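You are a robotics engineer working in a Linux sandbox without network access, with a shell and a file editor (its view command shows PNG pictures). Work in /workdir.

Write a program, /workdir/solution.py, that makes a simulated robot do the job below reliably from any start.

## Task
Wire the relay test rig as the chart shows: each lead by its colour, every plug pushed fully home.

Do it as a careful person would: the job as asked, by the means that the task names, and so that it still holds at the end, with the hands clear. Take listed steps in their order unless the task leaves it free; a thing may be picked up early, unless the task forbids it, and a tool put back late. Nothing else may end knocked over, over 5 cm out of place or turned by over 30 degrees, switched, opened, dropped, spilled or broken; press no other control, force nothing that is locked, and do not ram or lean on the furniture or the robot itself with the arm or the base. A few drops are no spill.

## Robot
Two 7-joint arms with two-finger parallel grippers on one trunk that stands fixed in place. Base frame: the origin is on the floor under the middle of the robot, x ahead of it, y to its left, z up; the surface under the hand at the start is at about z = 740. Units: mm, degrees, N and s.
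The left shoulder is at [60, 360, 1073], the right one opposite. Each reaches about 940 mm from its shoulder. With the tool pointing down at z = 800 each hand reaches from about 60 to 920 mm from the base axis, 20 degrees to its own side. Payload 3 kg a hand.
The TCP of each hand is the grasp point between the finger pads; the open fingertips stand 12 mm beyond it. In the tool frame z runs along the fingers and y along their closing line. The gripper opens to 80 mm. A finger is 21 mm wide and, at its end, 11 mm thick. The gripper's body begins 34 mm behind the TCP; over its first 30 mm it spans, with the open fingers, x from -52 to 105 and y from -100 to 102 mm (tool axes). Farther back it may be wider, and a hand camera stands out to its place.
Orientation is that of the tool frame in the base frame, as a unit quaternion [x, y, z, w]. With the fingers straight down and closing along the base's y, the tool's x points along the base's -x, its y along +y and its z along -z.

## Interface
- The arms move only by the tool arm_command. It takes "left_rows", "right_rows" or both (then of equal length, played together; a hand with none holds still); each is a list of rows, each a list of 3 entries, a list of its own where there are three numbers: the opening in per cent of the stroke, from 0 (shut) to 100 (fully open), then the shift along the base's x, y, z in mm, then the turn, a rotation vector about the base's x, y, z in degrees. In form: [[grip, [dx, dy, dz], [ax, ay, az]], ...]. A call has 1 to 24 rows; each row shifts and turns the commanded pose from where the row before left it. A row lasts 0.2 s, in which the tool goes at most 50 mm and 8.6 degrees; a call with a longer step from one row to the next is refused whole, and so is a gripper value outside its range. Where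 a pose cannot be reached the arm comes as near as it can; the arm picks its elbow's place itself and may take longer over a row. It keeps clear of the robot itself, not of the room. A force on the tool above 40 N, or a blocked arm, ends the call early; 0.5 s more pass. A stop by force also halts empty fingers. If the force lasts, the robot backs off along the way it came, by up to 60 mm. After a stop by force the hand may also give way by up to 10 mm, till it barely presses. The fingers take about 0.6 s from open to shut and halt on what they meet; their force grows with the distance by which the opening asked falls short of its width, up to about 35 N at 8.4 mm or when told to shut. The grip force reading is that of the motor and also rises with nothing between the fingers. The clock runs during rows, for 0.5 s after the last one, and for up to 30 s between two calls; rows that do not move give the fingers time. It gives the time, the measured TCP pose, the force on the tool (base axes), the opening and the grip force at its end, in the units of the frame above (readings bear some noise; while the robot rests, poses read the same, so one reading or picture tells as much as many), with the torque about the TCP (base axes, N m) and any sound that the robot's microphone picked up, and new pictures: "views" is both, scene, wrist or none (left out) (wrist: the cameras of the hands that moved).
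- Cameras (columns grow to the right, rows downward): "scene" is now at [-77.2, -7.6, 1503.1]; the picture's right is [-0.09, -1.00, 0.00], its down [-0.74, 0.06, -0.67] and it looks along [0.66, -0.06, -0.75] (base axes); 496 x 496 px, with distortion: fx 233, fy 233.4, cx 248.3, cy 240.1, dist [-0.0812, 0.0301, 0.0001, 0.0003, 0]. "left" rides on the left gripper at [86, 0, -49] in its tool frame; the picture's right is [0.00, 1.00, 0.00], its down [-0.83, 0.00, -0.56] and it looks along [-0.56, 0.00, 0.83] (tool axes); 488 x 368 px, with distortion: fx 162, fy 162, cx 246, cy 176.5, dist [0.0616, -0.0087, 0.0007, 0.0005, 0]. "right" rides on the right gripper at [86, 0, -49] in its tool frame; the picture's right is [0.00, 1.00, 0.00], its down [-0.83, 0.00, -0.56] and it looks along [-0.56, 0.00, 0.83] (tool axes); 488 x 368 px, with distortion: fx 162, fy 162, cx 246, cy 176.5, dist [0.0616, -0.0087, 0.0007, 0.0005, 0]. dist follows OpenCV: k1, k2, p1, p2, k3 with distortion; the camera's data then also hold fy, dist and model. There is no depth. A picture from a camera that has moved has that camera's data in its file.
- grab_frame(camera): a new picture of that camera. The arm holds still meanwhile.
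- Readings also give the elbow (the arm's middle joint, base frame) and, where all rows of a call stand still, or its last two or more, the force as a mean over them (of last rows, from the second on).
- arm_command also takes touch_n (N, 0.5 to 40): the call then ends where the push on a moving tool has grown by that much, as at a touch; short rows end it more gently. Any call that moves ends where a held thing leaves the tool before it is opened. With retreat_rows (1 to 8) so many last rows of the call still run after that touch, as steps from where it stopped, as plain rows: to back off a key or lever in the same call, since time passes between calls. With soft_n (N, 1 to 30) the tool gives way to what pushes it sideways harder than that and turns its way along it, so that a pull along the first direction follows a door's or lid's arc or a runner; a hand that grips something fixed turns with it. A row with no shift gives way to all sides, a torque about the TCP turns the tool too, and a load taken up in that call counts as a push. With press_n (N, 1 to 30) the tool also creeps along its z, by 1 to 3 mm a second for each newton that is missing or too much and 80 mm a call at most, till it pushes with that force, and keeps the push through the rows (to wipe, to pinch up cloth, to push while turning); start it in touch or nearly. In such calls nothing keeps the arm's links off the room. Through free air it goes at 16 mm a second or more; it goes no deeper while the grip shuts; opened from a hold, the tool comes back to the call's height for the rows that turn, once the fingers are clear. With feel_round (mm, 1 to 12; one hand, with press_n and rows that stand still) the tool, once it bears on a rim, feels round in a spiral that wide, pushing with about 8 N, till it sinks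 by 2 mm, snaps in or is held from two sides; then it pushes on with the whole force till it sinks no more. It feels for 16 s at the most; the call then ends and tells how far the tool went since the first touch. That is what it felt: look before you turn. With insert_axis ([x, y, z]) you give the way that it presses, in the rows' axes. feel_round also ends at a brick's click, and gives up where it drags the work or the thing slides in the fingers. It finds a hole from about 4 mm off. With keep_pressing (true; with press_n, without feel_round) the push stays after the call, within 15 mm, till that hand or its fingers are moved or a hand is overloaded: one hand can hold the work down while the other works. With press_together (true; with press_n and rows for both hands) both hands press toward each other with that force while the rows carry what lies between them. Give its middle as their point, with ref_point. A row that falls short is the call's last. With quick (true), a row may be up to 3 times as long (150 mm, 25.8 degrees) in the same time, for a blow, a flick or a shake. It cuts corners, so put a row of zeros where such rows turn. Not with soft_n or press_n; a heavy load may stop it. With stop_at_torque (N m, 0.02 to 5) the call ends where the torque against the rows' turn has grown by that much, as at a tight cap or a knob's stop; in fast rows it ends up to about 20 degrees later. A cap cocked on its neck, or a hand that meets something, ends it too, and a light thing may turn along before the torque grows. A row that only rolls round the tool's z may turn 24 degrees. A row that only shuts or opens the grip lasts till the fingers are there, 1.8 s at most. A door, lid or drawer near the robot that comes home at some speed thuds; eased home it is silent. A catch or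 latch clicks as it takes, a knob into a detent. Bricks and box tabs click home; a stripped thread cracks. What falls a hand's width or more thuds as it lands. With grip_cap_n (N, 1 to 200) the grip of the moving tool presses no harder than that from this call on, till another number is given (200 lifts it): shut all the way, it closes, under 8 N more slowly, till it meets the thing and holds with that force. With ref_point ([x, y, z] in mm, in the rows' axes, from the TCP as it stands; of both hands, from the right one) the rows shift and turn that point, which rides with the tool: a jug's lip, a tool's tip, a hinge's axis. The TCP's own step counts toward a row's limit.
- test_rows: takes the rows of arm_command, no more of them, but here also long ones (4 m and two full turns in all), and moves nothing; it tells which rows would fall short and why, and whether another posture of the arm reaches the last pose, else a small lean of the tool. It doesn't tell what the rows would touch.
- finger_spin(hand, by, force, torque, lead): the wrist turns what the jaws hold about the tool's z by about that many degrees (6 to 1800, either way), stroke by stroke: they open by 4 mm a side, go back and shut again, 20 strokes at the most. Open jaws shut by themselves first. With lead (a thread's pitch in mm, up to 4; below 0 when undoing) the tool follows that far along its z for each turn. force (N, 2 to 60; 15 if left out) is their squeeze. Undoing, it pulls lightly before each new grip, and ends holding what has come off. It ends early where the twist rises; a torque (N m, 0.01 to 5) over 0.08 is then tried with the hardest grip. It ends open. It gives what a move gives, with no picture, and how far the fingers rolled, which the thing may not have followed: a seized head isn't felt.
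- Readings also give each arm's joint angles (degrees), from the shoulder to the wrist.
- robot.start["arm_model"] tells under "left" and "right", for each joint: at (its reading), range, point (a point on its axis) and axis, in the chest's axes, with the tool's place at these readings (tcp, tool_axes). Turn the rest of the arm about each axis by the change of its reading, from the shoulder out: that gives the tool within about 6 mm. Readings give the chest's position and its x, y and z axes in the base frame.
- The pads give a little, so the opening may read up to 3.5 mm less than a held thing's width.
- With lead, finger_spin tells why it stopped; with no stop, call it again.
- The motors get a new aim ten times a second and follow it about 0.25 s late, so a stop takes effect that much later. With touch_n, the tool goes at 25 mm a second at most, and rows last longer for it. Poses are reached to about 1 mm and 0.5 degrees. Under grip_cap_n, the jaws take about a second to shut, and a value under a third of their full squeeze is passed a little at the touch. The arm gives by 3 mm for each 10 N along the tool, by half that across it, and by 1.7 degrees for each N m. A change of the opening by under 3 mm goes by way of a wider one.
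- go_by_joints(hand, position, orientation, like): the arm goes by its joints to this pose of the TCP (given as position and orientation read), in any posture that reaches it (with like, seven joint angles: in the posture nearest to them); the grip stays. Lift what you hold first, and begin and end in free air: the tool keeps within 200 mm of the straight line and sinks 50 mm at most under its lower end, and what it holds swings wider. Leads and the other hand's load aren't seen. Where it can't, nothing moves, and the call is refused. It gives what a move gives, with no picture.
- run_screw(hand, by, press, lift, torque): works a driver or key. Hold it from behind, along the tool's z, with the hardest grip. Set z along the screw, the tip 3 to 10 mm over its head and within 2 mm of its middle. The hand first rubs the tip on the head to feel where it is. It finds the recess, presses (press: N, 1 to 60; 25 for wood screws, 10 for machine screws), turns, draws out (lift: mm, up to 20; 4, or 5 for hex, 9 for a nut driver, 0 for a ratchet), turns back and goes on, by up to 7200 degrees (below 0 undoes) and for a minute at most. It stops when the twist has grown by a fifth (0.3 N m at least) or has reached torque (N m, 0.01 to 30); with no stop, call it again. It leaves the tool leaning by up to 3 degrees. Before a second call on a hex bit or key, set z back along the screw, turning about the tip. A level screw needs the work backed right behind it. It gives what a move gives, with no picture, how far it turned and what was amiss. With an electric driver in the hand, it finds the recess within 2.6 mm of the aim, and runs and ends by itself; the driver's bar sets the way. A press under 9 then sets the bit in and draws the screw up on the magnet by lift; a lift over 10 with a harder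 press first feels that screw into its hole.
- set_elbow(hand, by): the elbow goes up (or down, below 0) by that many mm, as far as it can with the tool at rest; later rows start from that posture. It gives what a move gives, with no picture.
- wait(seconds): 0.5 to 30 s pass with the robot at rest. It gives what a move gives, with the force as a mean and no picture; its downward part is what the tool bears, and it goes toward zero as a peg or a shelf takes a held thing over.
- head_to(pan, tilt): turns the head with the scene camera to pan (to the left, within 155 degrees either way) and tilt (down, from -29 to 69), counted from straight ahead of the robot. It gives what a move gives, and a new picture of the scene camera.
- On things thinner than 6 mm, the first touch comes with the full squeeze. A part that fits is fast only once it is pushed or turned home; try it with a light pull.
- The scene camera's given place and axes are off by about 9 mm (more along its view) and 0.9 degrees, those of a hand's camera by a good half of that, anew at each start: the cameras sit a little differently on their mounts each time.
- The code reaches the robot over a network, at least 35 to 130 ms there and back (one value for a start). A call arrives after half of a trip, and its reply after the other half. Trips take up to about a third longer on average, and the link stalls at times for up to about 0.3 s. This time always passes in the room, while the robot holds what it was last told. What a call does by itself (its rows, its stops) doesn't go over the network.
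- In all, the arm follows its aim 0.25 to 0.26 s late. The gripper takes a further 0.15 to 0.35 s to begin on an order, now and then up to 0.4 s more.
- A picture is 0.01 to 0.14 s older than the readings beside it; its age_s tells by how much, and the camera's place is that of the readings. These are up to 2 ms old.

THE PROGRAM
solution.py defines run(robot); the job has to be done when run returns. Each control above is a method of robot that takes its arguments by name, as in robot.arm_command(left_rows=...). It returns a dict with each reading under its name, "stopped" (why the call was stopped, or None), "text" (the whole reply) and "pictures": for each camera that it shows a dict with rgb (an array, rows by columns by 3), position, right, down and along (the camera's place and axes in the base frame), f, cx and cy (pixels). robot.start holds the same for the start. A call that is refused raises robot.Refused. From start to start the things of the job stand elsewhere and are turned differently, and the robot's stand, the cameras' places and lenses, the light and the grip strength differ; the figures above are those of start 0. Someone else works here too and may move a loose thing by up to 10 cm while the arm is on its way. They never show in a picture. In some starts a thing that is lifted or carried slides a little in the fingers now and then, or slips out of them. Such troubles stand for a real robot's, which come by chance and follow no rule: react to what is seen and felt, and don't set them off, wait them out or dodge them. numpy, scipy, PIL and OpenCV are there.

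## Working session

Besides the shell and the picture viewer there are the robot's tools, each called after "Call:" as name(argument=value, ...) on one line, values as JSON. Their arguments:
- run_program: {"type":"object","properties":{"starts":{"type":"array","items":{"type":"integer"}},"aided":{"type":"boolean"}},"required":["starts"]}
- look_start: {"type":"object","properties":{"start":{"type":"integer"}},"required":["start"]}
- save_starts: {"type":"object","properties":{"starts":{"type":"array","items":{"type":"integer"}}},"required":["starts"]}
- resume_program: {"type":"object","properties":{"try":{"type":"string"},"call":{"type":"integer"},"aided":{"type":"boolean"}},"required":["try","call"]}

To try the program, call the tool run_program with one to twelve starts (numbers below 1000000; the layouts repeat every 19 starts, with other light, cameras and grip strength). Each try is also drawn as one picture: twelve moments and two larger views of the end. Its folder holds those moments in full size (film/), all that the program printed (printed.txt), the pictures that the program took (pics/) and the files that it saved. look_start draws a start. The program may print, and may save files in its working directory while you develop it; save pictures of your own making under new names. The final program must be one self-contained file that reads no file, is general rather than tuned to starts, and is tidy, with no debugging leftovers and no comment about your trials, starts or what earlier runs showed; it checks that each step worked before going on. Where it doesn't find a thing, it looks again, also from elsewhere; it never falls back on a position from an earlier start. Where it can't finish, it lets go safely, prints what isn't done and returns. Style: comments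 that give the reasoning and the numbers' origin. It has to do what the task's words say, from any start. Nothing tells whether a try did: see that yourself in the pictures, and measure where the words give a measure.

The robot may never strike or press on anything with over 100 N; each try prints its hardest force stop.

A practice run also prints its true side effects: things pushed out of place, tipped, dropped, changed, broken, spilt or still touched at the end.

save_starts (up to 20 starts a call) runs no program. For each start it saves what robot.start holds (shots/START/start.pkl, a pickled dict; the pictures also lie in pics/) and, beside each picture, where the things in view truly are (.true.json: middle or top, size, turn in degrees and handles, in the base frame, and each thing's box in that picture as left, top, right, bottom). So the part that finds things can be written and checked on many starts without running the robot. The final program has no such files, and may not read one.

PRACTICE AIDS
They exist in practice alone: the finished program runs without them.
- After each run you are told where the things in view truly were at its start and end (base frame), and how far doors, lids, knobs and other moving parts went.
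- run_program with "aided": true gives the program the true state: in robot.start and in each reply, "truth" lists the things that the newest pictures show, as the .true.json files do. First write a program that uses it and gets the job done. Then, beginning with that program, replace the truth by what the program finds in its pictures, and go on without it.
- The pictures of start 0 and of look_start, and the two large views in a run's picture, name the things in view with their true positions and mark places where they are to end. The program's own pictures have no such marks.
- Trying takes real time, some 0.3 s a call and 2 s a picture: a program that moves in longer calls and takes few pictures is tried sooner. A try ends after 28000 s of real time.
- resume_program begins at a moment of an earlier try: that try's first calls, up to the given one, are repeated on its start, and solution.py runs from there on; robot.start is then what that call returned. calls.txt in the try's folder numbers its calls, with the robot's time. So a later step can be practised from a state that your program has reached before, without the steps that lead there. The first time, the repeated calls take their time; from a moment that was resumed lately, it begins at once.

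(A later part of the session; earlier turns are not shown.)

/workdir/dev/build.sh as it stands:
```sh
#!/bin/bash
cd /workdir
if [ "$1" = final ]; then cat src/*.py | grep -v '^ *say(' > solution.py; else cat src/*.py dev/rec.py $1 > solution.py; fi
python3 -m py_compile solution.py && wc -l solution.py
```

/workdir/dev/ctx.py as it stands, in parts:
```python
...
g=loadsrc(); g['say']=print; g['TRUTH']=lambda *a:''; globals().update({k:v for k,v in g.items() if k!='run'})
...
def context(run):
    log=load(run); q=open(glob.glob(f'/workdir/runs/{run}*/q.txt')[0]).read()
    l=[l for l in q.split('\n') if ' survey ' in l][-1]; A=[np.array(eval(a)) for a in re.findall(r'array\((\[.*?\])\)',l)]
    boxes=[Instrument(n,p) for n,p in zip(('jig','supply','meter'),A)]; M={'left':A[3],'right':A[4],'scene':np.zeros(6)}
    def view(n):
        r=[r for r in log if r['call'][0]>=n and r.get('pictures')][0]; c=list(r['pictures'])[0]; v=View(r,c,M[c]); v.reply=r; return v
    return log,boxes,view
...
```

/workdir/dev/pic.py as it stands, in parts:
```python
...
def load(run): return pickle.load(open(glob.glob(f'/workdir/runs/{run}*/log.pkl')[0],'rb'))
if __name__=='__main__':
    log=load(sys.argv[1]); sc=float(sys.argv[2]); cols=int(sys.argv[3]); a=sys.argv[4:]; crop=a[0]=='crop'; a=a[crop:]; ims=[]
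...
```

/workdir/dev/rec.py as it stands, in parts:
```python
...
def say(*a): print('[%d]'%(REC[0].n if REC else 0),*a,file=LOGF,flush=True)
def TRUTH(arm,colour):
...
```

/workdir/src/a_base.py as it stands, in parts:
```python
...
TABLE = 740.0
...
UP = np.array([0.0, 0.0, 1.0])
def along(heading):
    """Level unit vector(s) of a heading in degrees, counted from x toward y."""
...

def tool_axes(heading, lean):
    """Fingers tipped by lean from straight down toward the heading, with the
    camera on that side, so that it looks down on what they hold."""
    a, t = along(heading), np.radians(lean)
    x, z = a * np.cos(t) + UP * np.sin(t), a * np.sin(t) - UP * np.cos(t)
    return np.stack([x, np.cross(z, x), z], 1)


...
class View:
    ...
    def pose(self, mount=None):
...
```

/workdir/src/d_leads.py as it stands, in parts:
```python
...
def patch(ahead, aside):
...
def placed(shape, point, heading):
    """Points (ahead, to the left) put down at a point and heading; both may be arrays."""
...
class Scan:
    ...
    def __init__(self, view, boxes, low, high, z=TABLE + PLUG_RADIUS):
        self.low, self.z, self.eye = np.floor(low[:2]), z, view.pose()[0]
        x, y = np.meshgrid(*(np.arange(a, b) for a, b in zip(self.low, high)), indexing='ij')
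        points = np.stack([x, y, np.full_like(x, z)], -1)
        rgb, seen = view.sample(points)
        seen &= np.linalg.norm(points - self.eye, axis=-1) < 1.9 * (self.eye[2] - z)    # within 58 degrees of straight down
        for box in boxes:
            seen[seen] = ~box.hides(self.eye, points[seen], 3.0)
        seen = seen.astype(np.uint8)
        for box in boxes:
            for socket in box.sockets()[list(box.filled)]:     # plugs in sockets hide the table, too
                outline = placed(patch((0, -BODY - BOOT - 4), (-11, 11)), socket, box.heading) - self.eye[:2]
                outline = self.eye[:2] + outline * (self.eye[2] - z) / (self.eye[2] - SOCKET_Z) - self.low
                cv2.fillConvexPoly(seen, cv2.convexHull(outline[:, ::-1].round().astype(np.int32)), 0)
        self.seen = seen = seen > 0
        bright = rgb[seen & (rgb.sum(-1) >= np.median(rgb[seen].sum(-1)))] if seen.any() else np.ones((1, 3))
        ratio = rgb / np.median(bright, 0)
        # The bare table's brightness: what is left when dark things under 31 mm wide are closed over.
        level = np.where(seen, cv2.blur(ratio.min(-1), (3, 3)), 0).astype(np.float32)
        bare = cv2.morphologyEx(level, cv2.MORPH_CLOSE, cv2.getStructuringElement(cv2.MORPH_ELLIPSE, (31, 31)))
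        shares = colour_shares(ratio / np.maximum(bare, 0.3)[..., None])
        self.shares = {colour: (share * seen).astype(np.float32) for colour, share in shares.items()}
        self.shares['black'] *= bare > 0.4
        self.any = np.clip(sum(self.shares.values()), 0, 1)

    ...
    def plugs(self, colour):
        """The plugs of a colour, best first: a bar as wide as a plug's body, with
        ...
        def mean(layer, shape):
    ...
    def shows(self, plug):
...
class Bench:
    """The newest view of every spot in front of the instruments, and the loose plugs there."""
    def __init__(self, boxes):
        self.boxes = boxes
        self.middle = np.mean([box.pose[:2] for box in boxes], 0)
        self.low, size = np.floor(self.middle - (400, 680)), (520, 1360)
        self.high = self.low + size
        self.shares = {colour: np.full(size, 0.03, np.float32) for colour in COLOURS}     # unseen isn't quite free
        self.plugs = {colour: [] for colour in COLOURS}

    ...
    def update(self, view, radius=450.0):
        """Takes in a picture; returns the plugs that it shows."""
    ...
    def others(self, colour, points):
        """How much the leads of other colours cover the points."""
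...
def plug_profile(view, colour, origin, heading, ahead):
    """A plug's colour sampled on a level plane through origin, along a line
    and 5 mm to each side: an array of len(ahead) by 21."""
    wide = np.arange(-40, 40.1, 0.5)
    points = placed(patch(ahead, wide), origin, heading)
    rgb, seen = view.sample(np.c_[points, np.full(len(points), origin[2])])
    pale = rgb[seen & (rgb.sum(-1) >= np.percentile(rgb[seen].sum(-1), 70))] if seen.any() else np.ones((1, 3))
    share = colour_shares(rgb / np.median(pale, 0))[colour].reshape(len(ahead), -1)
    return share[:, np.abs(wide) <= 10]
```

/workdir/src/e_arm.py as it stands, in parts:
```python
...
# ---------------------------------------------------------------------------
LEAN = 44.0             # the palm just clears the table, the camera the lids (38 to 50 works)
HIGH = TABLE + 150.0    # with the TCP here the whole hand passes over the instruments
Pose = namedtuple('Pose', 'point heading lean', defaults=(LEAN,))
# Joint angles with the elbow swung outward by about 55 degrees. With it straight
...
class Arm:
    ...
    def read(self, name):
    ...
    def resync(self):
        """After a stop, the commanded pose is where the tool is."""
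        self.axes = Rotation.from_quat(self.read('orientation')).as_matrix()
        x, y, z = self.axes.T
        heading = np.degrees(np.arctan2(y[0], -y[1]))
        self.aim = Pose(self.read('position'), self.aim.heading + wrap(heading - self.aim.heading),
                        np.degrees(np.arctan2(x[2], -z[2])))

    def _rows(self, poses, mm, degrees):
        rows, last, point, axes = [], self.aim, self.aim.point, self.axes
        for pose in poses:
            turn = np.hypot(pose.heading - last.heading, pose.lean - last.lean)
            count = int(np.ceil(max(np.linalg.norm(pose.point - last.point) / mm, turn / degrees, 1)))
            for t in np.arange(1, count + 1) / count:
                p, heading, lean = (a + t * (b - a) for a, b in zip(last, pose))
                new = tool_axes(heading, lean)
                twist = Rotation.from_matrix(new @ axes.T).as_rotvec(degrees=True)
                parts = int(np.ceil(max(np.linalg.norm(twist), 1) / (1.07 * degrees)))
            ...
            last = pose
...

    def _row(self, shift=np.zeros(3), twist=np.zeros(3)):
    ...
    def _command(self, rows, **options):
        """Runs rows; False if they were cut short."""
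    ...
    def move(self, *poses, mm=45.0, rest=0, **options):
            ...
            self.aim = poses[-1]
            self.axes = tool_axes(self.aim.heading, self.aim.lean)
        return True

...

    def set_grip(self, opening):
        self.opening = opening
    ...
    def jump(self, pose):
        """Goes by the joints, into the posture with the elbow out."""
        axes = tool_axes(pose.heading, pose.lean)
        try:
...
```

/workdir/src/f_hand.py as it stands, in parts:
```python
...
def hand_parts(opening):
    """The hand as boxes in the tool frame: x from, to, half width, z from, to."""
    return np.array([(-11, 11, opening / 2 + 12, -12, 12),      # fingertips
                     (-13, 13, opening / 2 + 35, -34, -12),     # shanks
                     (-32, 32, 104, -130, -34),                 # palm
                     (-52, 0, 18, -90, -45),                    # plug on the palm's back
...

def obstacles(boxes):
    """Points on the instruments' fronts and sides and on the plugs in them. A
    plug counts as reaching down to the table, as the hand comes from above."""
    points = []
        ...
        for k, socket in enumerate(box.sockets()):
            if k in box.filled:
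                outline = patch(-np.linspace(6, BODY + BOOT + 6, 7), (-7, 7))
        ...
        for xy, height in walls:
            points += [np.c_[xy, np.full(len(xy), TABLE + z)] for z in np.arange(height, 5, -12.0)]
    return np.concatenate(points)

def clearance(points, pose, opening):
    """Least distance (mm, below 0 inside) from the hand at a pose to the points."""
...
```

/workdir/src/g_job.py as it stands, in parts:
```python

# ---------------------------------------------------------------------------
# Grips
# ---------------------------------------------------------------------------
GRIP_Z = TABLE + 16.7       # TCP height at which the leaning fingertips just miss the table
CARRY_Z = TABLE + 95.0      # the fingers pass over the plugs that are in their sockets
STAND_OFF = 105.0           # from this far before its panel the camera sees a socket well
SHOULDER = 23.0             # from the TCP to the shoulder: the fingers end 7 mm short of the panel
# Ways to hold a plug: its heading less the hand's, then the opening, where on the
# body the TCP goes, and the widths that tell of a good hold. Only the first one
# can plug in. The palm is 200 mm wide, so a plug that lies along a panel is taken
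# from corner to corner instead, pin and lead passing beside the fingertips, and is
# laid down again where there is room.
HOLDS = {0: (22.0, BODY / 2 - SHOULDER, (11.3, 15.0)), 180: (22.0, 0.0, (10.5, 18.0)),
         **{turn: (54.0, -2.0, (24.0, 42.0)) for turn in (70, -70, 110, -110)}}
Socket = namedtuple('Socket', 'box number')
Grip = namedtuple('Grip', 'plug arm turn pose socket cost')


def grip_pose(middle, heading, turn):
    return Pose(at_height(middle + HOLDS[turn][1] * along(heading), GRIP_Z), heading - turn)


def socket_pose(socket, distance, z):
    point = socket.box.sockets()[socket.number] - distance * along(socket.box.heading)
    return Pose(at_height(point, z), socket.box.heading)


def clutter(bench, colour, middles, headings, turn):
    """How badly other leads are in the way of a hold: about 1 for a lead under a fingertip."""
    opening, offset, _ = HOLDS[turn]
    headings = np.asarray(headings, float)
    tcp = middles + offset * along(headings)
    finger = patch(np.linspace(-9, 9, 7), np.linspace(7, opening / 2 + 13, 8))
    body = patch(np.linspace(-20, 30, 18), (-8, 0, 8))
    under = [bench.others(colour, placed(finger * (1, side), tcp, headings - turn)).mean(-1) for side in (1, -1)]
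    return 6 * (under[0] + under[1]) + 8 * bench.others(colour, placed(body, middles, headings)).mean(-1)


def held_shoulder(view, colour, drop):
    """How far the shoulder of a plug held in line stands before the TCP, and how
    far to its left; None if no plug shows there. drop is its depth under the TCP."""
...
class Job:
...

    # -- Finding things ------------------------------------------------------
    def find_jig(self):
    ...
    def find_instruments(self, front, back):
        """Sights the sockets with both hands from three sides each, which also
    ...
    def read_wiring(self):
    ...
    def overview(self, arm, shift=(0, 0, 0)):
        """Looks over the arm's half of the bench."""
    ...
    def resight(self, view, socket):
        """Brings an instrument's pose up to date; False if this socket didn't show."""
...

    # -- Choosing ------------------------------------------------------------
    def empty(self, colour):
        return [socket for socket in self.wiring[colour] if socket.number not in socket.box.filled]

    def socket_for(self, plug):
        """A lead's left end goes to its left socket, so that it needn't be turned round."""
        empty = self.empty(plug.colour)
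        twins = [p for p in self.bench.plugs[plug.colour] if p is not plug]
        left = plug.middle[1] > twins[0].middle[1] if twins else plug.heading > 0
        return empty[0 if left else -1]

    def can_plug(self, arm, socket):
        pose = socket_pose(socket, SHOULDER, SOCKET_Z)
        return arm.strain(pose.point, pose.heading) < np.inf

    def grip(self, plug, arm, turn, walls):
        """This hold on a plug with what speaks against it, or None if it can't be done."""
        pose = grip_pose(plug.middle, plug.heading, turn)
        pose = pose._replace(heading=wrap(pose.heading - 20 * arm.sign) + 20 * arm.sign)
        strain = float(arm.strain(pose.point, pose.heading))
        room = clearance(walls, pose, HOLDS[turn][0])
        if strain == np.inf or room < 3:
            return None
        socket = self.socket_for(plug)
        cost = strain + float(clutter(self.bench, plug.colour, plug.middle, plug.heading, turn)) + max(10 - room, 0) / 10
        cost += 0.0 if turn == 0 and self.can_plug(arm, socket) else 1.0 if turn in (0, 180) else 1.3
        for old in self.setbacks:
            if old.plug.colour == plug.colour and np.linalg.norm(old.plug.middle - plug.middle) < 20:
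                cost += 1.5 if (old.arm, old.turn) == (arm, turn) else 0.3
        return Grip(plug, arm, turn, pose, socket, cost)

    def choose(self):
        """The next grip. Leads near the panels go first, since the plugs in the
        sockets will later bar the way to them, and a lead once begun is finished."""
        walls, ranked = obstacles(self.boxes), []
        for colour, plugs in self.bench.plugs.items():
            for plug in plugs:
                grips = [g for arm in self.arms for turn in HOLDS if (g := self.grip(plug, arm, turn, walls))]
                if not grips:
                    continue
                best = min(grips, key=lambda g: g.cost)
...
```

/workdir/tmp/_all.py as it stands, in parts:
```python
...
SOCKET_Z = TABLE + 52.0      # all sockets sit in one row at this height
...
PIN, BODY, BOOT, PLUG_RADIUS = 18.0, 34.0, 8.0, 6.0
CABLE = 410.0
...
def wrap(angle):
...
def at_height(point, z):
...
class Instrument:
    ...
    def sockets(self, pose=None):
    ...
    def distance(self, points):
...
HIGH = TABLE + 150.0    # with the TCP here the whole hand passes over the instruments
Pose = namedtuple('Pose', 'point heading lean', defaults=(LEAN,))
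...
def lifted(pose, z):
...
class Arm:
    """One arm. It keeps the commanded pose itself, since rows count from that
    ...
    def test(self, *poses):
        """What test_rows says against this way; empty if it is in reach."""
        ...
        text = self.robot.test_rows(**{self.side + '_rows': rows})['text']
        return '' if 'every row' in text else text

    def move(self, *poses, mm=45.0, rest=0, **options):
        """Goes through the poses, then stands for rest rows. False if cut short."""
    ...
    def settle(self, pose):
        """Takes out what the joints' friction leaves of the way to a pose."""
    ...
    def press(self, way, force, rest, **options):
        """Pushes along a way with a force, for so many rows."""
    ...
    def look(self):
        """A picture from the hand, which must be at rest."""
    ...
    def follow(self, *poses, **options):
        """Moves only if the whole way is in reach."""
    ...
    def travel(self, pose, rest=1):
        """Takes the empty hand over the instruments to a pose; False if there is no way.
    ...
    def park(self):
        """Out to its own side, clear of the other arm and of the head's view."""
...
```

```bash
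cd /workdir && cp -r src tmp/src_v1 && python3 - <<'E'
def sub(p,*pairs):
    s=open(p).read()
    for a,b in pairs:
        assert s.count(a)==1,(p,a,s.count(a)); s=s.replace(a,b)
    open(p,'w').write(s)
sub('src/a_base.py',('''def tool_axes(heading, lean):
    """Fingers tipped by lean from straight down toward the heading, with the
    camera on that side, so that it looks down on what they hold."""
    a, t = along(heading), np.radians(lean)
    x, z = a * np.cos(t) + UP * np.sin(t), a * np.sin(t) - UP * np.cos(t)
''','''def rolled_up(heading, roll):
    """The vertical after a roll about the heading; above 0 it lifts the left side."""
    return UP * np.cos(np.radians(roll)) - along(heading + 90) * np.sin(np.radians(roll))


def tool_axes(heading, lean, roll):
    """Fingers tipped by lean from straight down toward the heading, with the
    camera on that side, so that it looks down on what they hold."""
    a, up, t = along(heading), rolled_up(heading, roll), np.radians(lean)
    x, z = a * np.cos(t) + up * np.sin(t), a * np.sin(t) - up * np.cos(t)
'''))
sub('src/e_arm.py',
("LEAN = 44.0             # the palm just clears the table, the camera the lids (38 to 50 works)","LEAN = 44.0             # below 38 the camera meets the lids, above 54 the palm the table"),
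("Pose = namedtuple('Pose', 'point heading lean', defaults=(LEAN,))","Pose = namedtuple('Pose', 'point heading lean roll', defaults=(LEAN, 0.0))"),
("np.degrees(np.arctan2(x[2], -z[2])))","np.degrees(np.arctan2(x[2], -z[2])), -np.degrees(np.arcsin(y[2])))"),
("turn = np.hypot(pose.heading - last.heading, pose.lean - last.lean)","turn = np.linalg.norm(np.subtract(pose[1:], last[1:]))"),
("p, heading, lean = (a + t","p, *angles = (a + t"),
("new = tool_axes(heading, lean)","new = tool_axes(*angles)"),
("self.axes = tool_axes(self.aim.heading, self.aim.lean)","self.axes = tool_axes(*self.aim[1:])"),
("axes = tool_axes(pose.heading, pose.lean)","axes = tool_axes(*pose[1:])"),
('''    def set_grip(self''','''    def wiggle(self, way, force, pivot, degrees):
        """Pushes along a way while the hand nods once round a pivot, half as far sideways."""
        turn, side = np.linspace(0, 2 * np.pi, 11)[:, None], -self.axes[:, 1]
        ring = degrees * (np.cos(turn) * side + 0.5 * np.sin(turn) * np.cross(way, side))
        twists = np.diff(np.pad(ring, ((1, 2), (0, 0))), axis=0)
        self._command([self._row(twist=twist) for twist in twists], press_n=force, insert_axis=way.tolist(),
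                      ref_point=(pivot - self.read('position')).tolist())
        self.resync()

    def set_grip(self'''))
sub('src/f_hand.py',
('''                     (-13, 13, opening / 2 + 35, -34, -12),     # shanks
''','''                     (-12, 12, opening / 2 + 22, -19, -12),     # shanks
                     (-13, 13, opening / 2 + 29, -26, -19), (-13, 13, opening / 2 + 35, -34, -26),
'''),
('''def obstacles(boxes):
    """Points on the instruments' fronts and sides and on the plugs in them. A
    plug counts as reaching down to the table, as the hand comes from above."""''','''def obstacles(boxes, more=()):
    """Points on the instruments' fronts and sides and on the plugs in them, and in
    more sockets. A plug counts as reaching down to the table, as the hand comes from above."""'''),
("if k in box.filled:","if k in box.filled or (box, k) in more:"),
("np.arange(height, 5, -12.0)","np.arange(height, 5, -5.0)"),
("tool_axes(pose.heading, pose.lean)","tool_axes(*pose[1:])"),
('''def clearance(points''','''def headroom(pose, opening):
    """Height of the hand's lowest corner over the table."""
    x0, x1, half, z0, z1 = hand_parts(opening).T
    x, y, z = tool_axes(*pose[1:])[2]
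    return pose.point[2] - TABLE + (np.minimum(x0 * x, x1 * x) - half * abs(y) + np.minimum(z0 * z, z1 * z)).min()


def clearance(points'''))
sub('src/d_leads.py',
("        self.shares['black'] *= bare > 0.4\n","""        # Gloss makes a black plug look hollow from straight above.
        self.shares['black'] = cv2.morphologyEx(self.shares['black'] * (bare > 0.4), cv2.MORPH_CLOSE,
                                                cv2.getStructuringElement(cv2.MORPH_ELLIPSE, (9, 9)))
"""),
("self.low, size = np.floor(self.middle - (400, 680)), (520, 1360)","self.low, size = np.floor(self.middle - (340, 580)), (460, 1160)     # the bench is 1200 wide"),
('''    and 5 mm to each side: an array of len(ahead) by 21."""''','''    and 10 mm to each side: an array of len(ahead) by 41. Gloss is closed over."""'''),
("    return share[:, np.abs(wide) <= 10]","    return cv2.morphologyEx(share[:, np.abs(wide) <= 10].astype(np.float32), cv2.MORPH_CLOSE, np.ones((1, 15), np.uint8),\n                            borderValue=0)"))
E
cat > dev/t9.py <<'E'
from ctx import *
log,boxes,view=context('015'); J,S,M=boxes
for n,c,b,k in ((228,'black',J,2),(419,'yellow',M,2),(453,'black',S,1),(498,'red',J,1),(498,'black',J,2),(589,'green',S,0),(589,'black',S,1),(619,'red',S,2),(649,'blue',J,5),(689,'blue',M,1),(689,'yellow',M,2),(842,'yellow',J,4),(842,'blue',J,5)):
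    t=np.arange(26,42,1.); sh=plug_profile(view(n),c,b.sockets()[k],b.heading+180,t); print(n,c[:3],np.round(sh.sum(1)*.5).astype(int), '%.1f'%(sh[0]@np.arange(-10,10.1,.5)/sh[0].sum()))
E
cd dev; python3 t9.py
```

```text
228 bla [14 14 14 14 14 14 14 12 11  7  6  6  6  6  6  5] 0.0
419 yel [13 13 13 13 13 13 13 11  9  7  7  6  6  6  5  5] 0.0
453 bla [14 14 13 13 14 13 12 10  8  7  6  6  6  6  5  5] 0.0
498 red [12 12 12 12 12 12 12 12 11 10  8  7  6  6  6  6] 0.6
498 bla [13 13 13 13 13 13 13 13 12 11  8  7  6  6  6  6] 0.3
589 gre [13 13 13 13 13 12 11  9  7  7  6  6  6  5  5  5] -0.3
589 bla [12 12 12 12 12 12 11 10  7  7  6  6  6  6  5  5] -0.7
619 red [14 14 13 13 14 13 12 10  8  7  6  6  6  6  5  5] 0.0
649 blu [13 13 13 13 13 12 12 11  9  7  6  6  6  6  6  5] 0.4
689 blu [11 11 11 11 11 11 11 10  9  8  7  6  6  6  6  5] 1.2
689 yel [11 11 11 11 10 10  9  8  7  7  6  6  6  6  5  5] 1.4
842 yel [12 12 12 12 12 12 12 12 10  8  7  7  6  6  6  6] 0.5
842 blu [13 13 13 13 13 13 12 11  9  7  7  7  6  6  6  5] 0.4
```

```bash
cd /workdir && python3 - <<'E'
p='src/d_leads.py'; s=open(p).read()
i=s.index("    return cv2.morphologyEx(share[:, np.abs")
s=s[:i]+"    return cv2.morphologyEx(share.astype(np.float32), cv2.MORPH_CLOSE, np.ones((1, 15), np.uint8))[:, np.abs(wide) <= 10]\n"
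open(p,'w').write(s)

p='src/g_job.py'; s=open(p).read()
find=s[s.index("    # -- Finding things"):s.index("    # -- Choosing")]
head='''
# ---------------------------------------------------------------------------
# Grips
# ---------------------------------------------------------------------------
GRIP_Z = TABLE + 16.7       # TCP height at which the leaning fingertips just miss the table
DROP = GRIP_Z - TABLE - PLUG_RADIUS - 0.5      # so far under the TCP a held plug's axis runs
CARRY_Z = TABLE + 95.0      # the fingers pass over the plugs that are in their sockets
STAND_OFF = 105.0           # from this far before its panel the camera sees a socket well
SHOULDER = 29.0             # from the TCP to the shoulder, with the pads at the body's rear end
# Ways to hold a plug: its heading less the hand's, then the opening, where on the
# body the TCP goes, and the widths that tell of a good hold. Only the first one
# can plug in. The palm is 200 mm wide, so a plug that lies along a panel is taken
# from corner to corner instead, pin and lead passing beside the fingertips, and is
# laid down again where there is room.
HOLDS = {0: (22.0, BODY / 2 - SHOULDER, (11.3, 15.0)), 180: (22.0, 0.0, (10.5, 18.0)),
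         **{turn: (54.0, -2.0, (24.0, 42.0)) for turn in (70, -70, 110, -110)}}
# Lean and roll of the hand at a socket, the plainest first. Where the next instrument
# stands forward, leaning keeps the palm back and rolling lifts its end over that lid.
STANCES = [(LEAN, 0.0), (50.0, 0.0)] + [(50.0, side * roll) for roll in (10, 15, 20, 25, 30) for side in (1, -1)]
Socket = namedtuple('Socket', 'box number')
Stance = namedtuple('Stance', 'lean roll room')
# errand is 'spread' (drag the lead to its own side), 'fetch' (lay the plug where
# it can be taken in line) or 'plug'.
Grip = namedtuple('Grip', 'plug arm turn pose socket errand cost')


def grip_pose(middle, heading, turn, lean=LEAN):
    return Pose(at_height(middle + HOLDS[turn][1] * along(heading), GRIP_Z), heading - turn, lean)


def socket_pose(socket, distance, rise, lean=LEAN, roll=0.0):
    """The hand facing a socket, its TCP so far before the panel and over the socket's axis."""
    heading = socket.box.heading
    point = socket.box.sockets()[socket.number] - distance * along(heading) + rise * rolled_up(heading, roll)
    return Pose(point, heading, lean, roll)


def stance_at(socket, walls, lean=None, shoulder=SHOULDER):
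    """The plainest stance that leaves 5 mm of room with the plug home, else the roomiest."""
    tried = []
    for angles in STANCES if lean is None else [(lean, roll) for _, roll in STANCES]:
        pose = socket_pose(socket, shoulder, DROP, *angles)
        tried.append(Stance(*angles, min(clearance(walls, pose, 20.0), headroom(pose, 20.0))))
        if tried[-1].room >= 5:
            break
    return max(tried, key=lambda stance: stance.room)


def clutter(bench, colour, middles, headings, turn):
    """How badly other leads are in the way of a hold: about 1 for a lead under a fingertip."""
    opening, offset, _ = HOLDS[turn]
    headings = np.asarray(headings, float)
    tcp = middles + offset * along(headings)
    finger = patch(np.linspace(-9, 9, 7), np.linspace(7, opening / 2 + 13, 8))
    body = patch(np.linspace(-24, 30, 19), (-8, 0, 8))
    under = [bench.others(colour, placed(finger * (1, side), tcp, headings - turn)).mean(-1) for side in (1, -1)]
    return 6 * (under[0] + under[1]) + 8 * bench.others(colour, placed(body, middles, headings)).mean(-1)


def held_shoulder(view, colour, drop):
    """How far the shoulder of a plug held in line stands before the TCP; None if
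    no plug shows there. drop is its depth under the TCP."""
    heading = np.degrees(np.arctan2(view.axes[0, 1], -view.axes[1, 1]))
    ahead = np.arange(14, 46, 0.5)
    filled = plug_profile(view, colour, view.tcp - drop * UP, heading, ahead)[:, 13:28].mean(1) > 0.7
    if not filled[4:10].all() or filled.all():
        return None
    return ahead[4 + np.argmin(filled[4:])]


def standing_out(view, socket, colour):
    """By how many mm a plug in a socket is short of home, from where its body
    narrows to the lead (6 mm wide in the picture); None if there is no such plug."""
    away = np.arange(20, 58, 0.5)
    share = plug_profile(view, colour, socket.box.sockets()[socket.number], socket.box.heading + 180, away)
    width = cv2.morphologyEx(0.5 * share.sum(1), cv2.MORPH_CLOSE, np.ones((15, 1), np.uint8)).ravel()
    body = np.median(width[:16])
    return away[np.argmin(width > (body + 6) / 2)] - BODY if body > 9.5 else None


# ---------------------------------------------------------------------------
# The job
# ---------------------------------------------------------------------------
class Job:
    def __init__(self, robot):
        self.robot = robot
        self.arms = [Arm(robot, side) for side in ('left', 'right')]
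        self.boxes, self.wiring, self.bench = [], None, None
        self.lanes = {}         # colour: where the outer plug goes of a lead that is still to be spread
        self.setbacks = []      # grips that came to nothing
        self.active = None

    def use(self, arm):
        """The arms share the space before the panels, so they take turns."""
        for other in self.arms:
            if other is not arm:
                other.park()
        self.active = arm

    def look_from(self, arm, *poses):
        """A picture from the first of the poses that the arm gets to, or None."""
        self.use(arm)
        for pose in poses:
            if arm.travel(pose):
                return arm.look()
        return None

'''
rest='''    # -- Choosing ------------------------------------------------------------
    def empty(self, *colours):
        return [socket for colour in colours or COLOURS for socket in self.wiring[colour]
                if socket.number not in socket.box.filled]

    def side(self, colour):
        """1 for a lead that belongs left of the jig's middle, else -1."""
        middle = np.mean([socket.box.sockets()[socket.number][1] for socket in self.wiring[colour]])
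        return 1 if middle > self.boxes[0].pose[1] else -1

    def plan_lanes(self):
        """The leads lie side by side across the whole bench, and a finished one would
        cover plugs of the others. So each is first dragged to its own side, till its
        inner plug has passed the middle, and they keep their order from the panels."""
        for side in (1, -1):
            group = [c for c in COLOURS if self.side(c) == side and self.bench.plugs[c]]
            group.sort(key=lambda c: np.mean([plug.middle[0] for plug in self.bench.plugs[c]]))
            for n, colour in enumerate(group):
                self.lanes[colour] = np.array([self.bench.middle[0] - 220 + 45 * n, self.bench.middle[1] + 500 * side, GRIP_Z])

    def socket_for(self, plug):
        """A lead's left end goes to its left socket, so that it needn't be turned round."""
        twins = [p for p in self.bench.plugs[plug.colour] if p is not plug]
        left = plug.middle[1] > twins[0].middle[1] if twins else plug.heading > 0
        return self.empty(plug.colour)[0 if left else -1]

    def must_wait(self, socket):
        """Whether a plug here would be in the way of the rolled hand at another empty socket."""
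        now, then = obstacles(self.boxes), obstacles(self.boxes, [socket])
        return any(stance_at(other, then).room < min(stance_at(other, now).room - 0.5, 3.0)
                   for other in self.empty() if other.box is socket.box and other != socket)

    def can_plug(self, arm, socket):
        pose = socket_pose(socket, SHOULDER, 0.0)
        return arm.strain(pose.point, pose.heading) < np.inf

    def grip(self, plug, arm, turn, walls):
        """This hold on a plug with what speaks against it, or None if it can't be done."""
        socket = self.socket_for(plug)
        errand, lean = 'fetch', LEAN
        if plug.colour in self.lanes and socket.box is not self.boxes[0]:
            errand = 'spread'
        elif turn == 0 and self.can_plug(arm, socket):
            errand, lean = 'plug', stance_at(socket, walls).lean
        pose = grip_pose(plug.middle, plug.heading, turn, lean)
        pose = pose._replace(heading=wrap(pose.heading - 20 * arm.sign) + 20 * arm.sign)
        strain = float(arm.strain(pose.point, pose.heading))
        room = clearance(walls, pose, HOLDS[turn][0])
        if strain == np.inf or room < 3:
            return None
        cost = strain + float(clutter(self.bench, plug.colour, plug.middle, plug.heading, turn)) + max(10 - room, 0) / 10
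        cost += 0.1 * (arm is not self.active) + max(-arm.sign * plug.middle[1] - 50, 0) / 200
        cost += 1.2 * (errand == 'fetch') + 0.3 * (turn % 180 != 0)
        if errand == 'spread':
            cost += min(float(arm.strain(self.lanes[plug.colour], pose.heading)), 1.0) / 2
        for old in self.setbacks:
            if old.plug.colour == plug.colour and np.linalg.norm(old.plug.middle - plug.middle) < 20:
                cost += 1.5 if (old.arm, old.turn) == (arm, turn) else 0.5
        return Grip(plug, arm, turn, pose, socket, errand, cost)

    def choose(self):
        """The next grip. After the spreading come the jig's ends, then the outer ones;
        among them first the plugs near the panels, to which the others would bar the way."""
        walls, ranked = obstacles(self.boxes), []
        for plug in sum(self.bench.plugs.values(), []):
            grips = [g for arm in self.arms for turn in HOLDS if (g := self.grip(plug, arm, turn, walls))]
            if not grips:
                continue
            best = min(grips, key=lambda g: g.cost)
            rank = best.cost + 2 * (plug.fit < 0.92)
            if best.errand != 'spread':
                rank += 4 if best.socket.box is self.boxes[0] else 7
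                rank += min(min(box.distance(plug.middle) for box in self.boxes), 200) / 100
                rank += 5 * self.must_wait(best.socket) if best.errand == 'plug' else -1.2
            ranked.append((rank, best))
        say('  ranked', [(g.plug.colour[:3], round(g.plug.middle[1]), g.arm.side[0], g.turn, g.errand[0], round(g.cost, 1), round(float(r), 1)) for r, g in sorted(ranked, key=lambda r: r[0])])
        return min(ranked, key=lambda r: r[0])[1] if ranked else None

    def route(self, start, end):
        """Poses from one spot to another with a plug in the hand: low, so that the
        lead stays on the table, but over the instruments where they are in the way."""
        walls = obstacles(self.boxes)
        end = end._replace(heading=start.heading + wrap(end.heading - start.heading))
        a, b = lifted(start, CARRY_Z), lifted(end, CARRY_Z)
        between = (Pose(*(p + t * (q - p) for p, q in zip(a, b))) for t in np.linspace(0.05, 0.95, 19))
        need = min(12.0, clearance(walls, a, 40.0), clearance(walls, b, 40.0))
        if all(clearance(walls, pose, 40.0) >= need for pose in between):
            return [a, b, end]
        return [lifted(start, HIGH), lifted(end, HIGH), end]

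    def free_spot(self, grip):
        """The way to a free spot from which the plug can be taken in line, even once the other sockets are full."""
        plug, bench = grip.plug, self.bench
        walls = obstacles(self.boxes, [socket for socket in self.empty() if socket != grip.socket])
        # The bench ends 260 mm before the panels and 600 mm to each side.
        x, y, heading = (a.ravel() for a in np.meshgrid(np.arange(-220, -50, 11.0), np.arange(-500, 501, 12.5),
                                                        np.arange(-135, 136, 15.0)))
        spots = np.c_[x + bench.middle[0], y + bench.middle[1], np.full(len(x), GRIP_Z)]
        moved, turned = np.linalg.norm(spots - plug.middle, axis=1), wrap(heading - plug.heading)
        cost = (turned / 65) ** 2      # the stiff lead swings a plug back that is turned much
        if grip.errand == 'spread':
            cost += np.linalg.norm(spots - self.lanes[plug.colour], axis=1) / 50
        else:
            target = grip.socket.box.sockets()[grip.socket.number]
            cost += moved / 250 + np.linalg.norm(spots - target, axis=1) / 500 + np.abs(heading) / 300
            cost[moved + np.abs(turned) < 45] = np.inf
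        cost += grip.arm.strain(spots, grip.pose.heading + turned)
        able = [arm for arm in self.arms if self.can_plug(arm, grip.socket)] or self.arms
        cost += 2 * np.min([arm.strain(spots, heading) for arm in able], 0)
        for socket in self.wiring[plug.colour]:
            if socket.number in socket.box.filled:
                cost[np.linalg.norm(spots - socket_pose(socket, BODY + BOOT, 0.0).point, axis=1) > CABLE - 30] = np.inf
        for old in self.setbacks:
            cost += 0.5 * (np.linalg.norm(spots - old.plug.middle, axis=1) < 30)
        keep = np.flatnonzero(cost < np.inf)
        for turn, weight in ((0, 3.0), (grip.turn, 1.0)):
            cost[keep] += weight * clutter(bench, plug.colour, spots[keep], heading[keep], turn)
        refused = []
        for n in keep[np.argsort(cost[keep])]:
            pose = grip_pose(spots[n], heading[n], grip.turn, grip.pose.lean)
            if (any(np.linalg.norm(spots[n] - spots[m]) + abs(heading[n] - heading[m]) < 40 for m in refused)
                    or any(clearance(walls, grip_pose(spots[n], heading[n] + swing, 0), HOLDS[0][0]) < 12
                           for swing in (0, -turned[n] / 3))
                    or clearance(walls, pose, HOLDS[grip.turn][0]) < 8):
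                continue
            way = self.route(grip.pose, pose)
            if not grip.arm.test(grip.pose, *way):
                say('  spot', spots[n], heading[n], 'cost %.1f' % cost[n])
                return way
            refused.append(n)
            if len(refused) == 12:
                break
        return None

    # -- Handling ------------------------------------------------------------
    def sight_plug(self, grip, radius):
        """The same grip on the plug as a new picture shows it; None if it is gone or worse off."""
        shown = [p for p in self.bench.update(grip.arm.look(), radius)
                 if p.colour == grip.plug.colour and np.linalg.norm(p.middle - grip.plug.middle) < 40
                 and abs(wrap(p.heading - grip.plug.heading)) < 40]
        new = self.grip(shown[0], grip.arm, grip.turn, obstacles(self.boxes)) if shown else None
        say('  sighted', [(p.middle, round(p.heading), round(p.fit, 2)) for p in shown], new and round(new.cost, 2))
        if not new or new.cost > grip.cost + 1:
            return None
        return new._replace(pose=new.pose._replace(heading=grip.pose.heading + wrap(new.pose.heading - grip.pose.heading)))

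    def approach(self, grip):
        """Brings the open fingers just over a plug, looking twice on the way in case it was moved."""
        arm = grip.arm
        self.use(arm)
        arm.opening = HOLDS[grip.turn][0]
        hover = grip.pose._replace(point=at_height(grip.pose.point - 20 * along(grip.pose.heading), HIGH))
        grip = arm.travel(hover) and self.sight_plug(grip, 450.0)
        if not grip or arm.test(lifted(grip.pose, HIGH), grip.pose):
            return None
        if not arm.move(lifted(grip.pose, HIGH), lifted(grip.pose, GRIP_Z + 35), mm=35, rest=1):
            return None
        return self.sight_plug(grip, 130.0)

    def take(self, grip):
        """Grips the plug and lifts it. Returns how far its axis runs under the TCP, or None."""
        arm, (opening, _, (narrow, wide)) = grip.arm, HOLDS[grip.turn]
        over = lifted(grip.pose, GRIP_Z + 14)
        if not arm.move(over, mm=12, rest=1):
            return None
        arm.settle(over)
        arm.move(arm.aim._replace(point=arm.aim.point - 14 * UP), mm=4, rest=1, touch_n=3.5)
        short = arm.read('position')[2] - GRIP_Z
        say('  down', arm.read('position') - grip.pose.point, arm.read('force'))
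        if short > 6:      # on top of a plug
            return None
        arm.set_grip(0.0)
        say('  shut', arm.read('grip_width'), arm.read('finger_force'), arm.read('force'), arm.read('position') - grip.pose.point)
        if narrow < arm.read('grip_width') < wide:
            self.bench.plugs[grip.plug.colour] = [p for p in self.bench.plugs[grip.plug.colour] if p is not grip.plug]
            if arm.move(lifted(arm.aim, GRIP_Z + 30), mm=12) and narrow < arm.read('grip_width') < wide:
                return DROP + short
            self.set_down(arm, opening)
        else:
            arm.set_grip(opening)
        return None

    def set_down(self, arm, opening):
        """Lowers the hand till it or its load touches, and opens it."""
        if arm.read('grip_width') > 2:
            if arm.aim.point[2] > GRIP_Z + 25:
                arm.move(lifted(arm.aim, GRIP_Z + 25), mm=20)
            arm.move(lifted(arm.aim, GRIP_Z + 0.5), mm=5, touch_n=3.5)
        arm.set_grip(opening)

    def plug_in(self, grip, drop):
        """From before the socket: finds the hole and pushes the plug home. True once it is in."""
        arm, socket, colour, lean = grip.arm, grip.socket, grip.plug.colour, grip.pose.lean
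        # The picture doesn't tell how the plug tips in the fingers, so a miss is tried again higher and lower.
        for rise in (drop, drop + 4.5, drop - 4.5):
            view = arm.look()
            shoulder = held_shoulder(view, colour, drop)
            say('  held', shoulder, arm.read('grip_width'), TRUTH(arm, colour))
            if not shoulder or not SHOULDER - 8 < shoulder < SHOULDER + 5 or not self.resight(view, socket):
                return False
            stance, way = stance_at(socket, obstacles(self.boxes), lean, shoulder), along(socket.box.heading)
            say('  stance', stance)
            if stance.room < 0 and shoulder < SHOULDER - 2:      # it has slid, and the palm needs that length
                return False

            def pose(depth):
                return socket_pose(socket, shoulder + PIN - depth, rise, lean, stance.roll)

            def depth():
                return (arm.read('position') - pose(0).point) @ way

            arm.heard, found = '', False
            clear = socket_pose(socket, STAND_OFF - 10, rise + 20, lean, stance.roll)
            if arm.follow(clear, pose(-20), pose(-5), mm=18, rest=1):
                arm.settle(pose(-5))
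                say('  before', arm.read('position') - pose(-5).point, arm.read('force'), TRUTH(arm, colour), socket.box.sockets()[socket.number])
                arm.move(arm.aim._replace(point=arm.aim.point + 10 * way), mm=1.5, touch_n=3.0)
                say('  touch %.1f' % depth(), arm.read('position') - pose(depth()).point)
                arm.press(way, 10.0, 5, feel_round=5.0)
                say('  felt %.1f' % depth(), arm.read('position') - pose(depth()).point, arm.heard)
                found = depth() > 4
                if found and self.push_home(arm, socket, depth):
                    return True
                arm.move(arm.aim._replace(point=arm.aim.point - (depth() + 12) * way), mm=6)
            arm.move(clear, socket_pose(socket, STAND_OFF, CARRY_Z - SOCKET_Z, lean), mm=20, rest=1)
            if found:
                break
        return False

    def push_home(self, arm, socket, depth):
        """The spring pin takes about 8 N and the lightest instrument slides at 15, so a
        plug that binds is rocked in instead of pushed harder. It snaps as it gets home."""
        way = along(socket.box.heading)
        arm.press(way, 10.0, 8)
        for degrees in (2.0, 3.5, 5.0, 5.0, 5.0, 5.0, 5.0):
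            say('  pushed %.1f' % depth(), arm.read('force'), arm.read('torque') * 10, arm.heard)
            if 'snap' in arm.heard:
                break
            arm.wiggle(way, 10.0, socket.box.sockets()[socket.number] + 4 * way, degrees)
        return 'snap' in arm.heard or depth() > PIN - 2

    def leave(self, arm, socket):
        """Lets go of a plug in its socket and draws the fingers off it, up and back."""
        arm.set_grip(20.0)
        way = along(socket.box.heading)
        off = arm.aim._replace(point=arm.aim.point - 14 * way + 16 * rolled_up(arm.aim.heading, arm.aim.roll))
        arm.move(off, off._replace(point=at_height(off.point - 20 * way, HIGH - 25)), mm=14)

    def inspect(self, arm, socket):
        """Looks down on a socket and those beside it: {socket: mm short of home}.
        A plug that isn't there counts as loose again."""
        view = self.look_from(arm, socket_pose(socket, 70.0, HIGH - SOCKET_Z))
        short, box = {}, socket.box
        for k, colour in list(box.filled.items()) if view else ():
            if abs(k - socket.number) <= 1:
                out = standing_out(view, Socket(box, k), colour)
                say('  seat', colour, box.name, k, out)
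                if out is None:
                    del box.filled[k]
                else:
                    short[Socket(box, k)] = out
        return short

    def reseat(self, arm, socket, short):
        """Takes hold of a plug that stands out of its socket and pushes it again."""
        stance = stance_at(socket, obstacles(self.boxes))
        over, pose = (socket_pose(socket, SHOULDER + short + back, DROP + up, stance.lean, stance.roll)
                      for back, up in ((14, 25), (0, 0)))
        arm.opening, arm.heard = 20.0, ''
        if arm.follow(lifted(over, HIGH), over, mm=20) and arm.move(pose, mm=5, touch_n=5.0):
            arm.set_grip(0.0)
            self.push_home(arm, socket, lambda: PIN - short + (arm.read('position') - pose.point) @ along(pose.heading))
        self.leave(arm, socket)

    def check(self, arm, socket):
        """True if the plug is home, if need be after pushing it twice more."""
        for attempt in range(3):
            short = self.inspect(arm, socket).get(socket)
            if short is None or short < 2.5:
                return short is not None
            if attempt < 2:
                self.reseat(arm, socket, short)
        return False

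    def handle(self, grip):
        """One errand with one plug. False if it came to nothing."""
        say('%.0f' % grip.arm.reply['time'], 'GRIP', grip.errand, grip.plug.colour, grip.plug.middle, round(grip.plug.heading), grip.arm.side, grip.turn, grip.socket.box.name, grip.socket.number)
        arm, opening = grip.arm, HOLDS[grip.turn][0]
        grip = self.approach(grip)
        if not grip:
            return False
        socket, colour, lean = grip.socket, grip.plug.colour, grip.pose.lean
        if grip.errand == 'plug':
            way = self.route(grip.pose, socket_pose(socket, STAND_OFF, CARRY_Z - SOCKET_Z, lean))
            roll = stance_at(socket, obstacles(self.boxes), lean).roll
            if arm.test(grip.pose, *way, socket_pose(socket, SHOULDER - 4, DROP, lean, roll)):
                grip = grip._replace(errand='fetch')
        if grip.errand != 'plug':
            way = self.free_spot(grip)
        drop = way and self.take(grip)
        if not drop:
            return False
        carried = arm.move(*way[:-1], mm=32, rest=1)
        if carried:
            self.lanes.pop(colour, None)
        if carried and grip.errand == 'plug':
            if arm.move(way[-1]) and self.plug_in(grip, drop):
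                socket.box.filled[socket.number] = colour
                self.leave(arm, socket)
                home = self.check(arm, socket)
                say('  IN', home, TRUTH(arm, colour))
                return home
            here = grip.plug._replace(middle=arm.aim.point, heading=arm.aim.heading)
            way = self.free_spot(grip._replace(plug=here, pose=arm.aim, errand='fetch'))
            if way:
                arm.move(*way[:-1], mm=32)
        self.set_down(arm, opening)
        return carried and grip.errand != 'plug'

    def unseated(self):
        """Goes over all the plugs once more, since later leads may have pulled at them."""
        sockets = [Socket(box, k) for box in self.boxes for k in sorted(box.filled)]
        bad = []
        for socket in sorted(sockets, key=lambda s: s.box.sockets()[s.number][1]):
            arm = self.arms[0 if socket.box.sockets()[socket.number][1] > 0 else 1]
            if socket.number in socket.box.filled and not self.check(arm, socket):
                bad.append(socket)
        return [socket for socket in bad if socket.number in socket.box.filled]

    def wire(self):
        """Works till all sockets are full or no way is left; returns the plugs that aren't home."""
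        searches = 0
        for _ in range(60):
            if not self.empty():
                unseated = self.unseated()
                if not self.empty():
                    return unseated
            grip = self.choose()
            if grip:
                if not self.handle(grip):
                    say('  SETBACK')
                    self.setbacks.append(grip)
                if grip.arm.move(lifted(grip.arm.aim, HIGH), mm=30, rest=1):
                    self.bench.update(grip.arm.look())
                self.overview(grip.arm)
            elif searches < 4:
                say('SEARCH')
                for arm in self.arms:
                    self.overview(arm, ((0, 200, 0), (-40, 0, 0), (60, -130, -30), (-70, 100, -30))[searches])
                searches += 1
            else:
                break
        return self.unseated()

    def run(self):
        """Does the job; returns what is left undone."""
        front = self.find_jig()
        if front is None or not any(self.find_instruments(front, back) for back in (0, 30, -20)):
            return ['the instruments were not found']
        if not self.read_wiring():
            return ['the chart could not be read']
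        self.plan_lanes()
        unseated = self.wire()
        return [f'{colour} plug not home in {socket.box.name} {socket.box.terminals[socket.number][0]}'
                for colour in COLOURS for socket in self.wiring[colour] if socket in self.empty() + unseated]


def run(robot):
    job = Job(robot)
    undone = job.run()
    for arm in job.arms:
        arm.park()
    print('Not done: ' + '; '.join(undone) if undone else 'The rig is wired as the chart shows.')
'''
open(p,'w').write(head+find+rest)
E
dev/build.sh; cd dev; cat > t10.py <<'E'
from ctx import *
import time
class FakeRobot:
    def __init__(s,st): s.start=st
    def test_rows(s,**k): return {'text':'every row'}
def mkjob(run):
    log,boxes,view=context(run); job=Job(FakeRobot(log[0])); job.boxes=boxes; job.bench=Bench(boxes); named={b.name:b for b in boxes}
    job.wiring={c:[Socket(named[n],k) for n,k in e] for c,e in {'green': [('supply', 0), ('jig', 0)], 'black': [('supply', 1), ('jig', 2)], 'red': [('supply', 2), ('jig', 1)], 'yellow': [('jig', 4), ('meter', 2)], 'blue': [('jig', 5), ('meter', 1)]}.items()}
    return job,log,view
if __name__=='__main__':
  for d in sorted(glob.glob('/workdir/runs/01[78]_*')):
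    run=d.split('/')[-1]; job,log,view=mkjob(run+'/'[:0] if False else run.replace('start1','start1') ) if False else mkjob(run)
    print(run,' '.join('%s%d:%d/%d/%.0f%s'%(s.box.name[0],s.number,*stance_at(s,obstacles(job.boxes)),'W'*job.must_wait(s)) for s in job.empty() if stance_at(s,obstacles(job.boxes)).lean>44 or job.must_wait(s)))
E
sed -i "s#glob.glob(f'/workdir/runs/{run}\*/#glob.glob(f'/workdir/runs/{run}{\"\" if \"start\" in run else \"*\"}/#" ctx.py pic.py; grep -n glob ctx.py pic.py | cut -c1-170; python3 t10.py
```

```text
1309 solution.py
ctx.py:5:g=loadsrc(); g['say']=print; g['TRUTH']=lambda *a:''; globals().update({k:v for k,v in g.items() if k!='run'})
ctx.py:8:    log=load(run); q=open(glob.glob(f'/workdir/runs/{run}{"" if "start" in run else "*"}/q.txt')[0]).read()
pic.py:2:import sys,pickle,glob,numpy as np,cv2
pic.py:4:def load(run): return pickle.load(open(glob.glob(f'/workdir/runs/{run}{"" if "start" in run else "*"}/log.pkl')[0],'rb'))
017_start1 j2:44/0/13W j4:50/-20/10W j5:50/-30/7
017_start10 j4:50/0/7W j5:50/-15/7
017_start12 
017_start13 j5:50/0/7
017_start14 
017_start2 s0:44/0/9W s1:50/-20/9W s2:50/-25/3
017_start3 
017_start4 s2:50/-10/13
017_start5 
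017_start7 j0:50/20/9 j2:44/0/13W j1:50/10/7W
017_start8 j0:50/20/5 j2:44/0/13W j1:50/10/5W
017_start9 m2:44/0/9W m1:50/10/13
018_start15 j0:50/30/6 j2:44/0/13W j1:50/10/5W
018_start16 s0:44/0/9W s1:50/-15/5W s2:50/-25/2
018_start17 s0:44/0/9W s1:50/-10/12W s2:50/-10/7
018_start18 m2:44/0/9W m1:50/30/3
```

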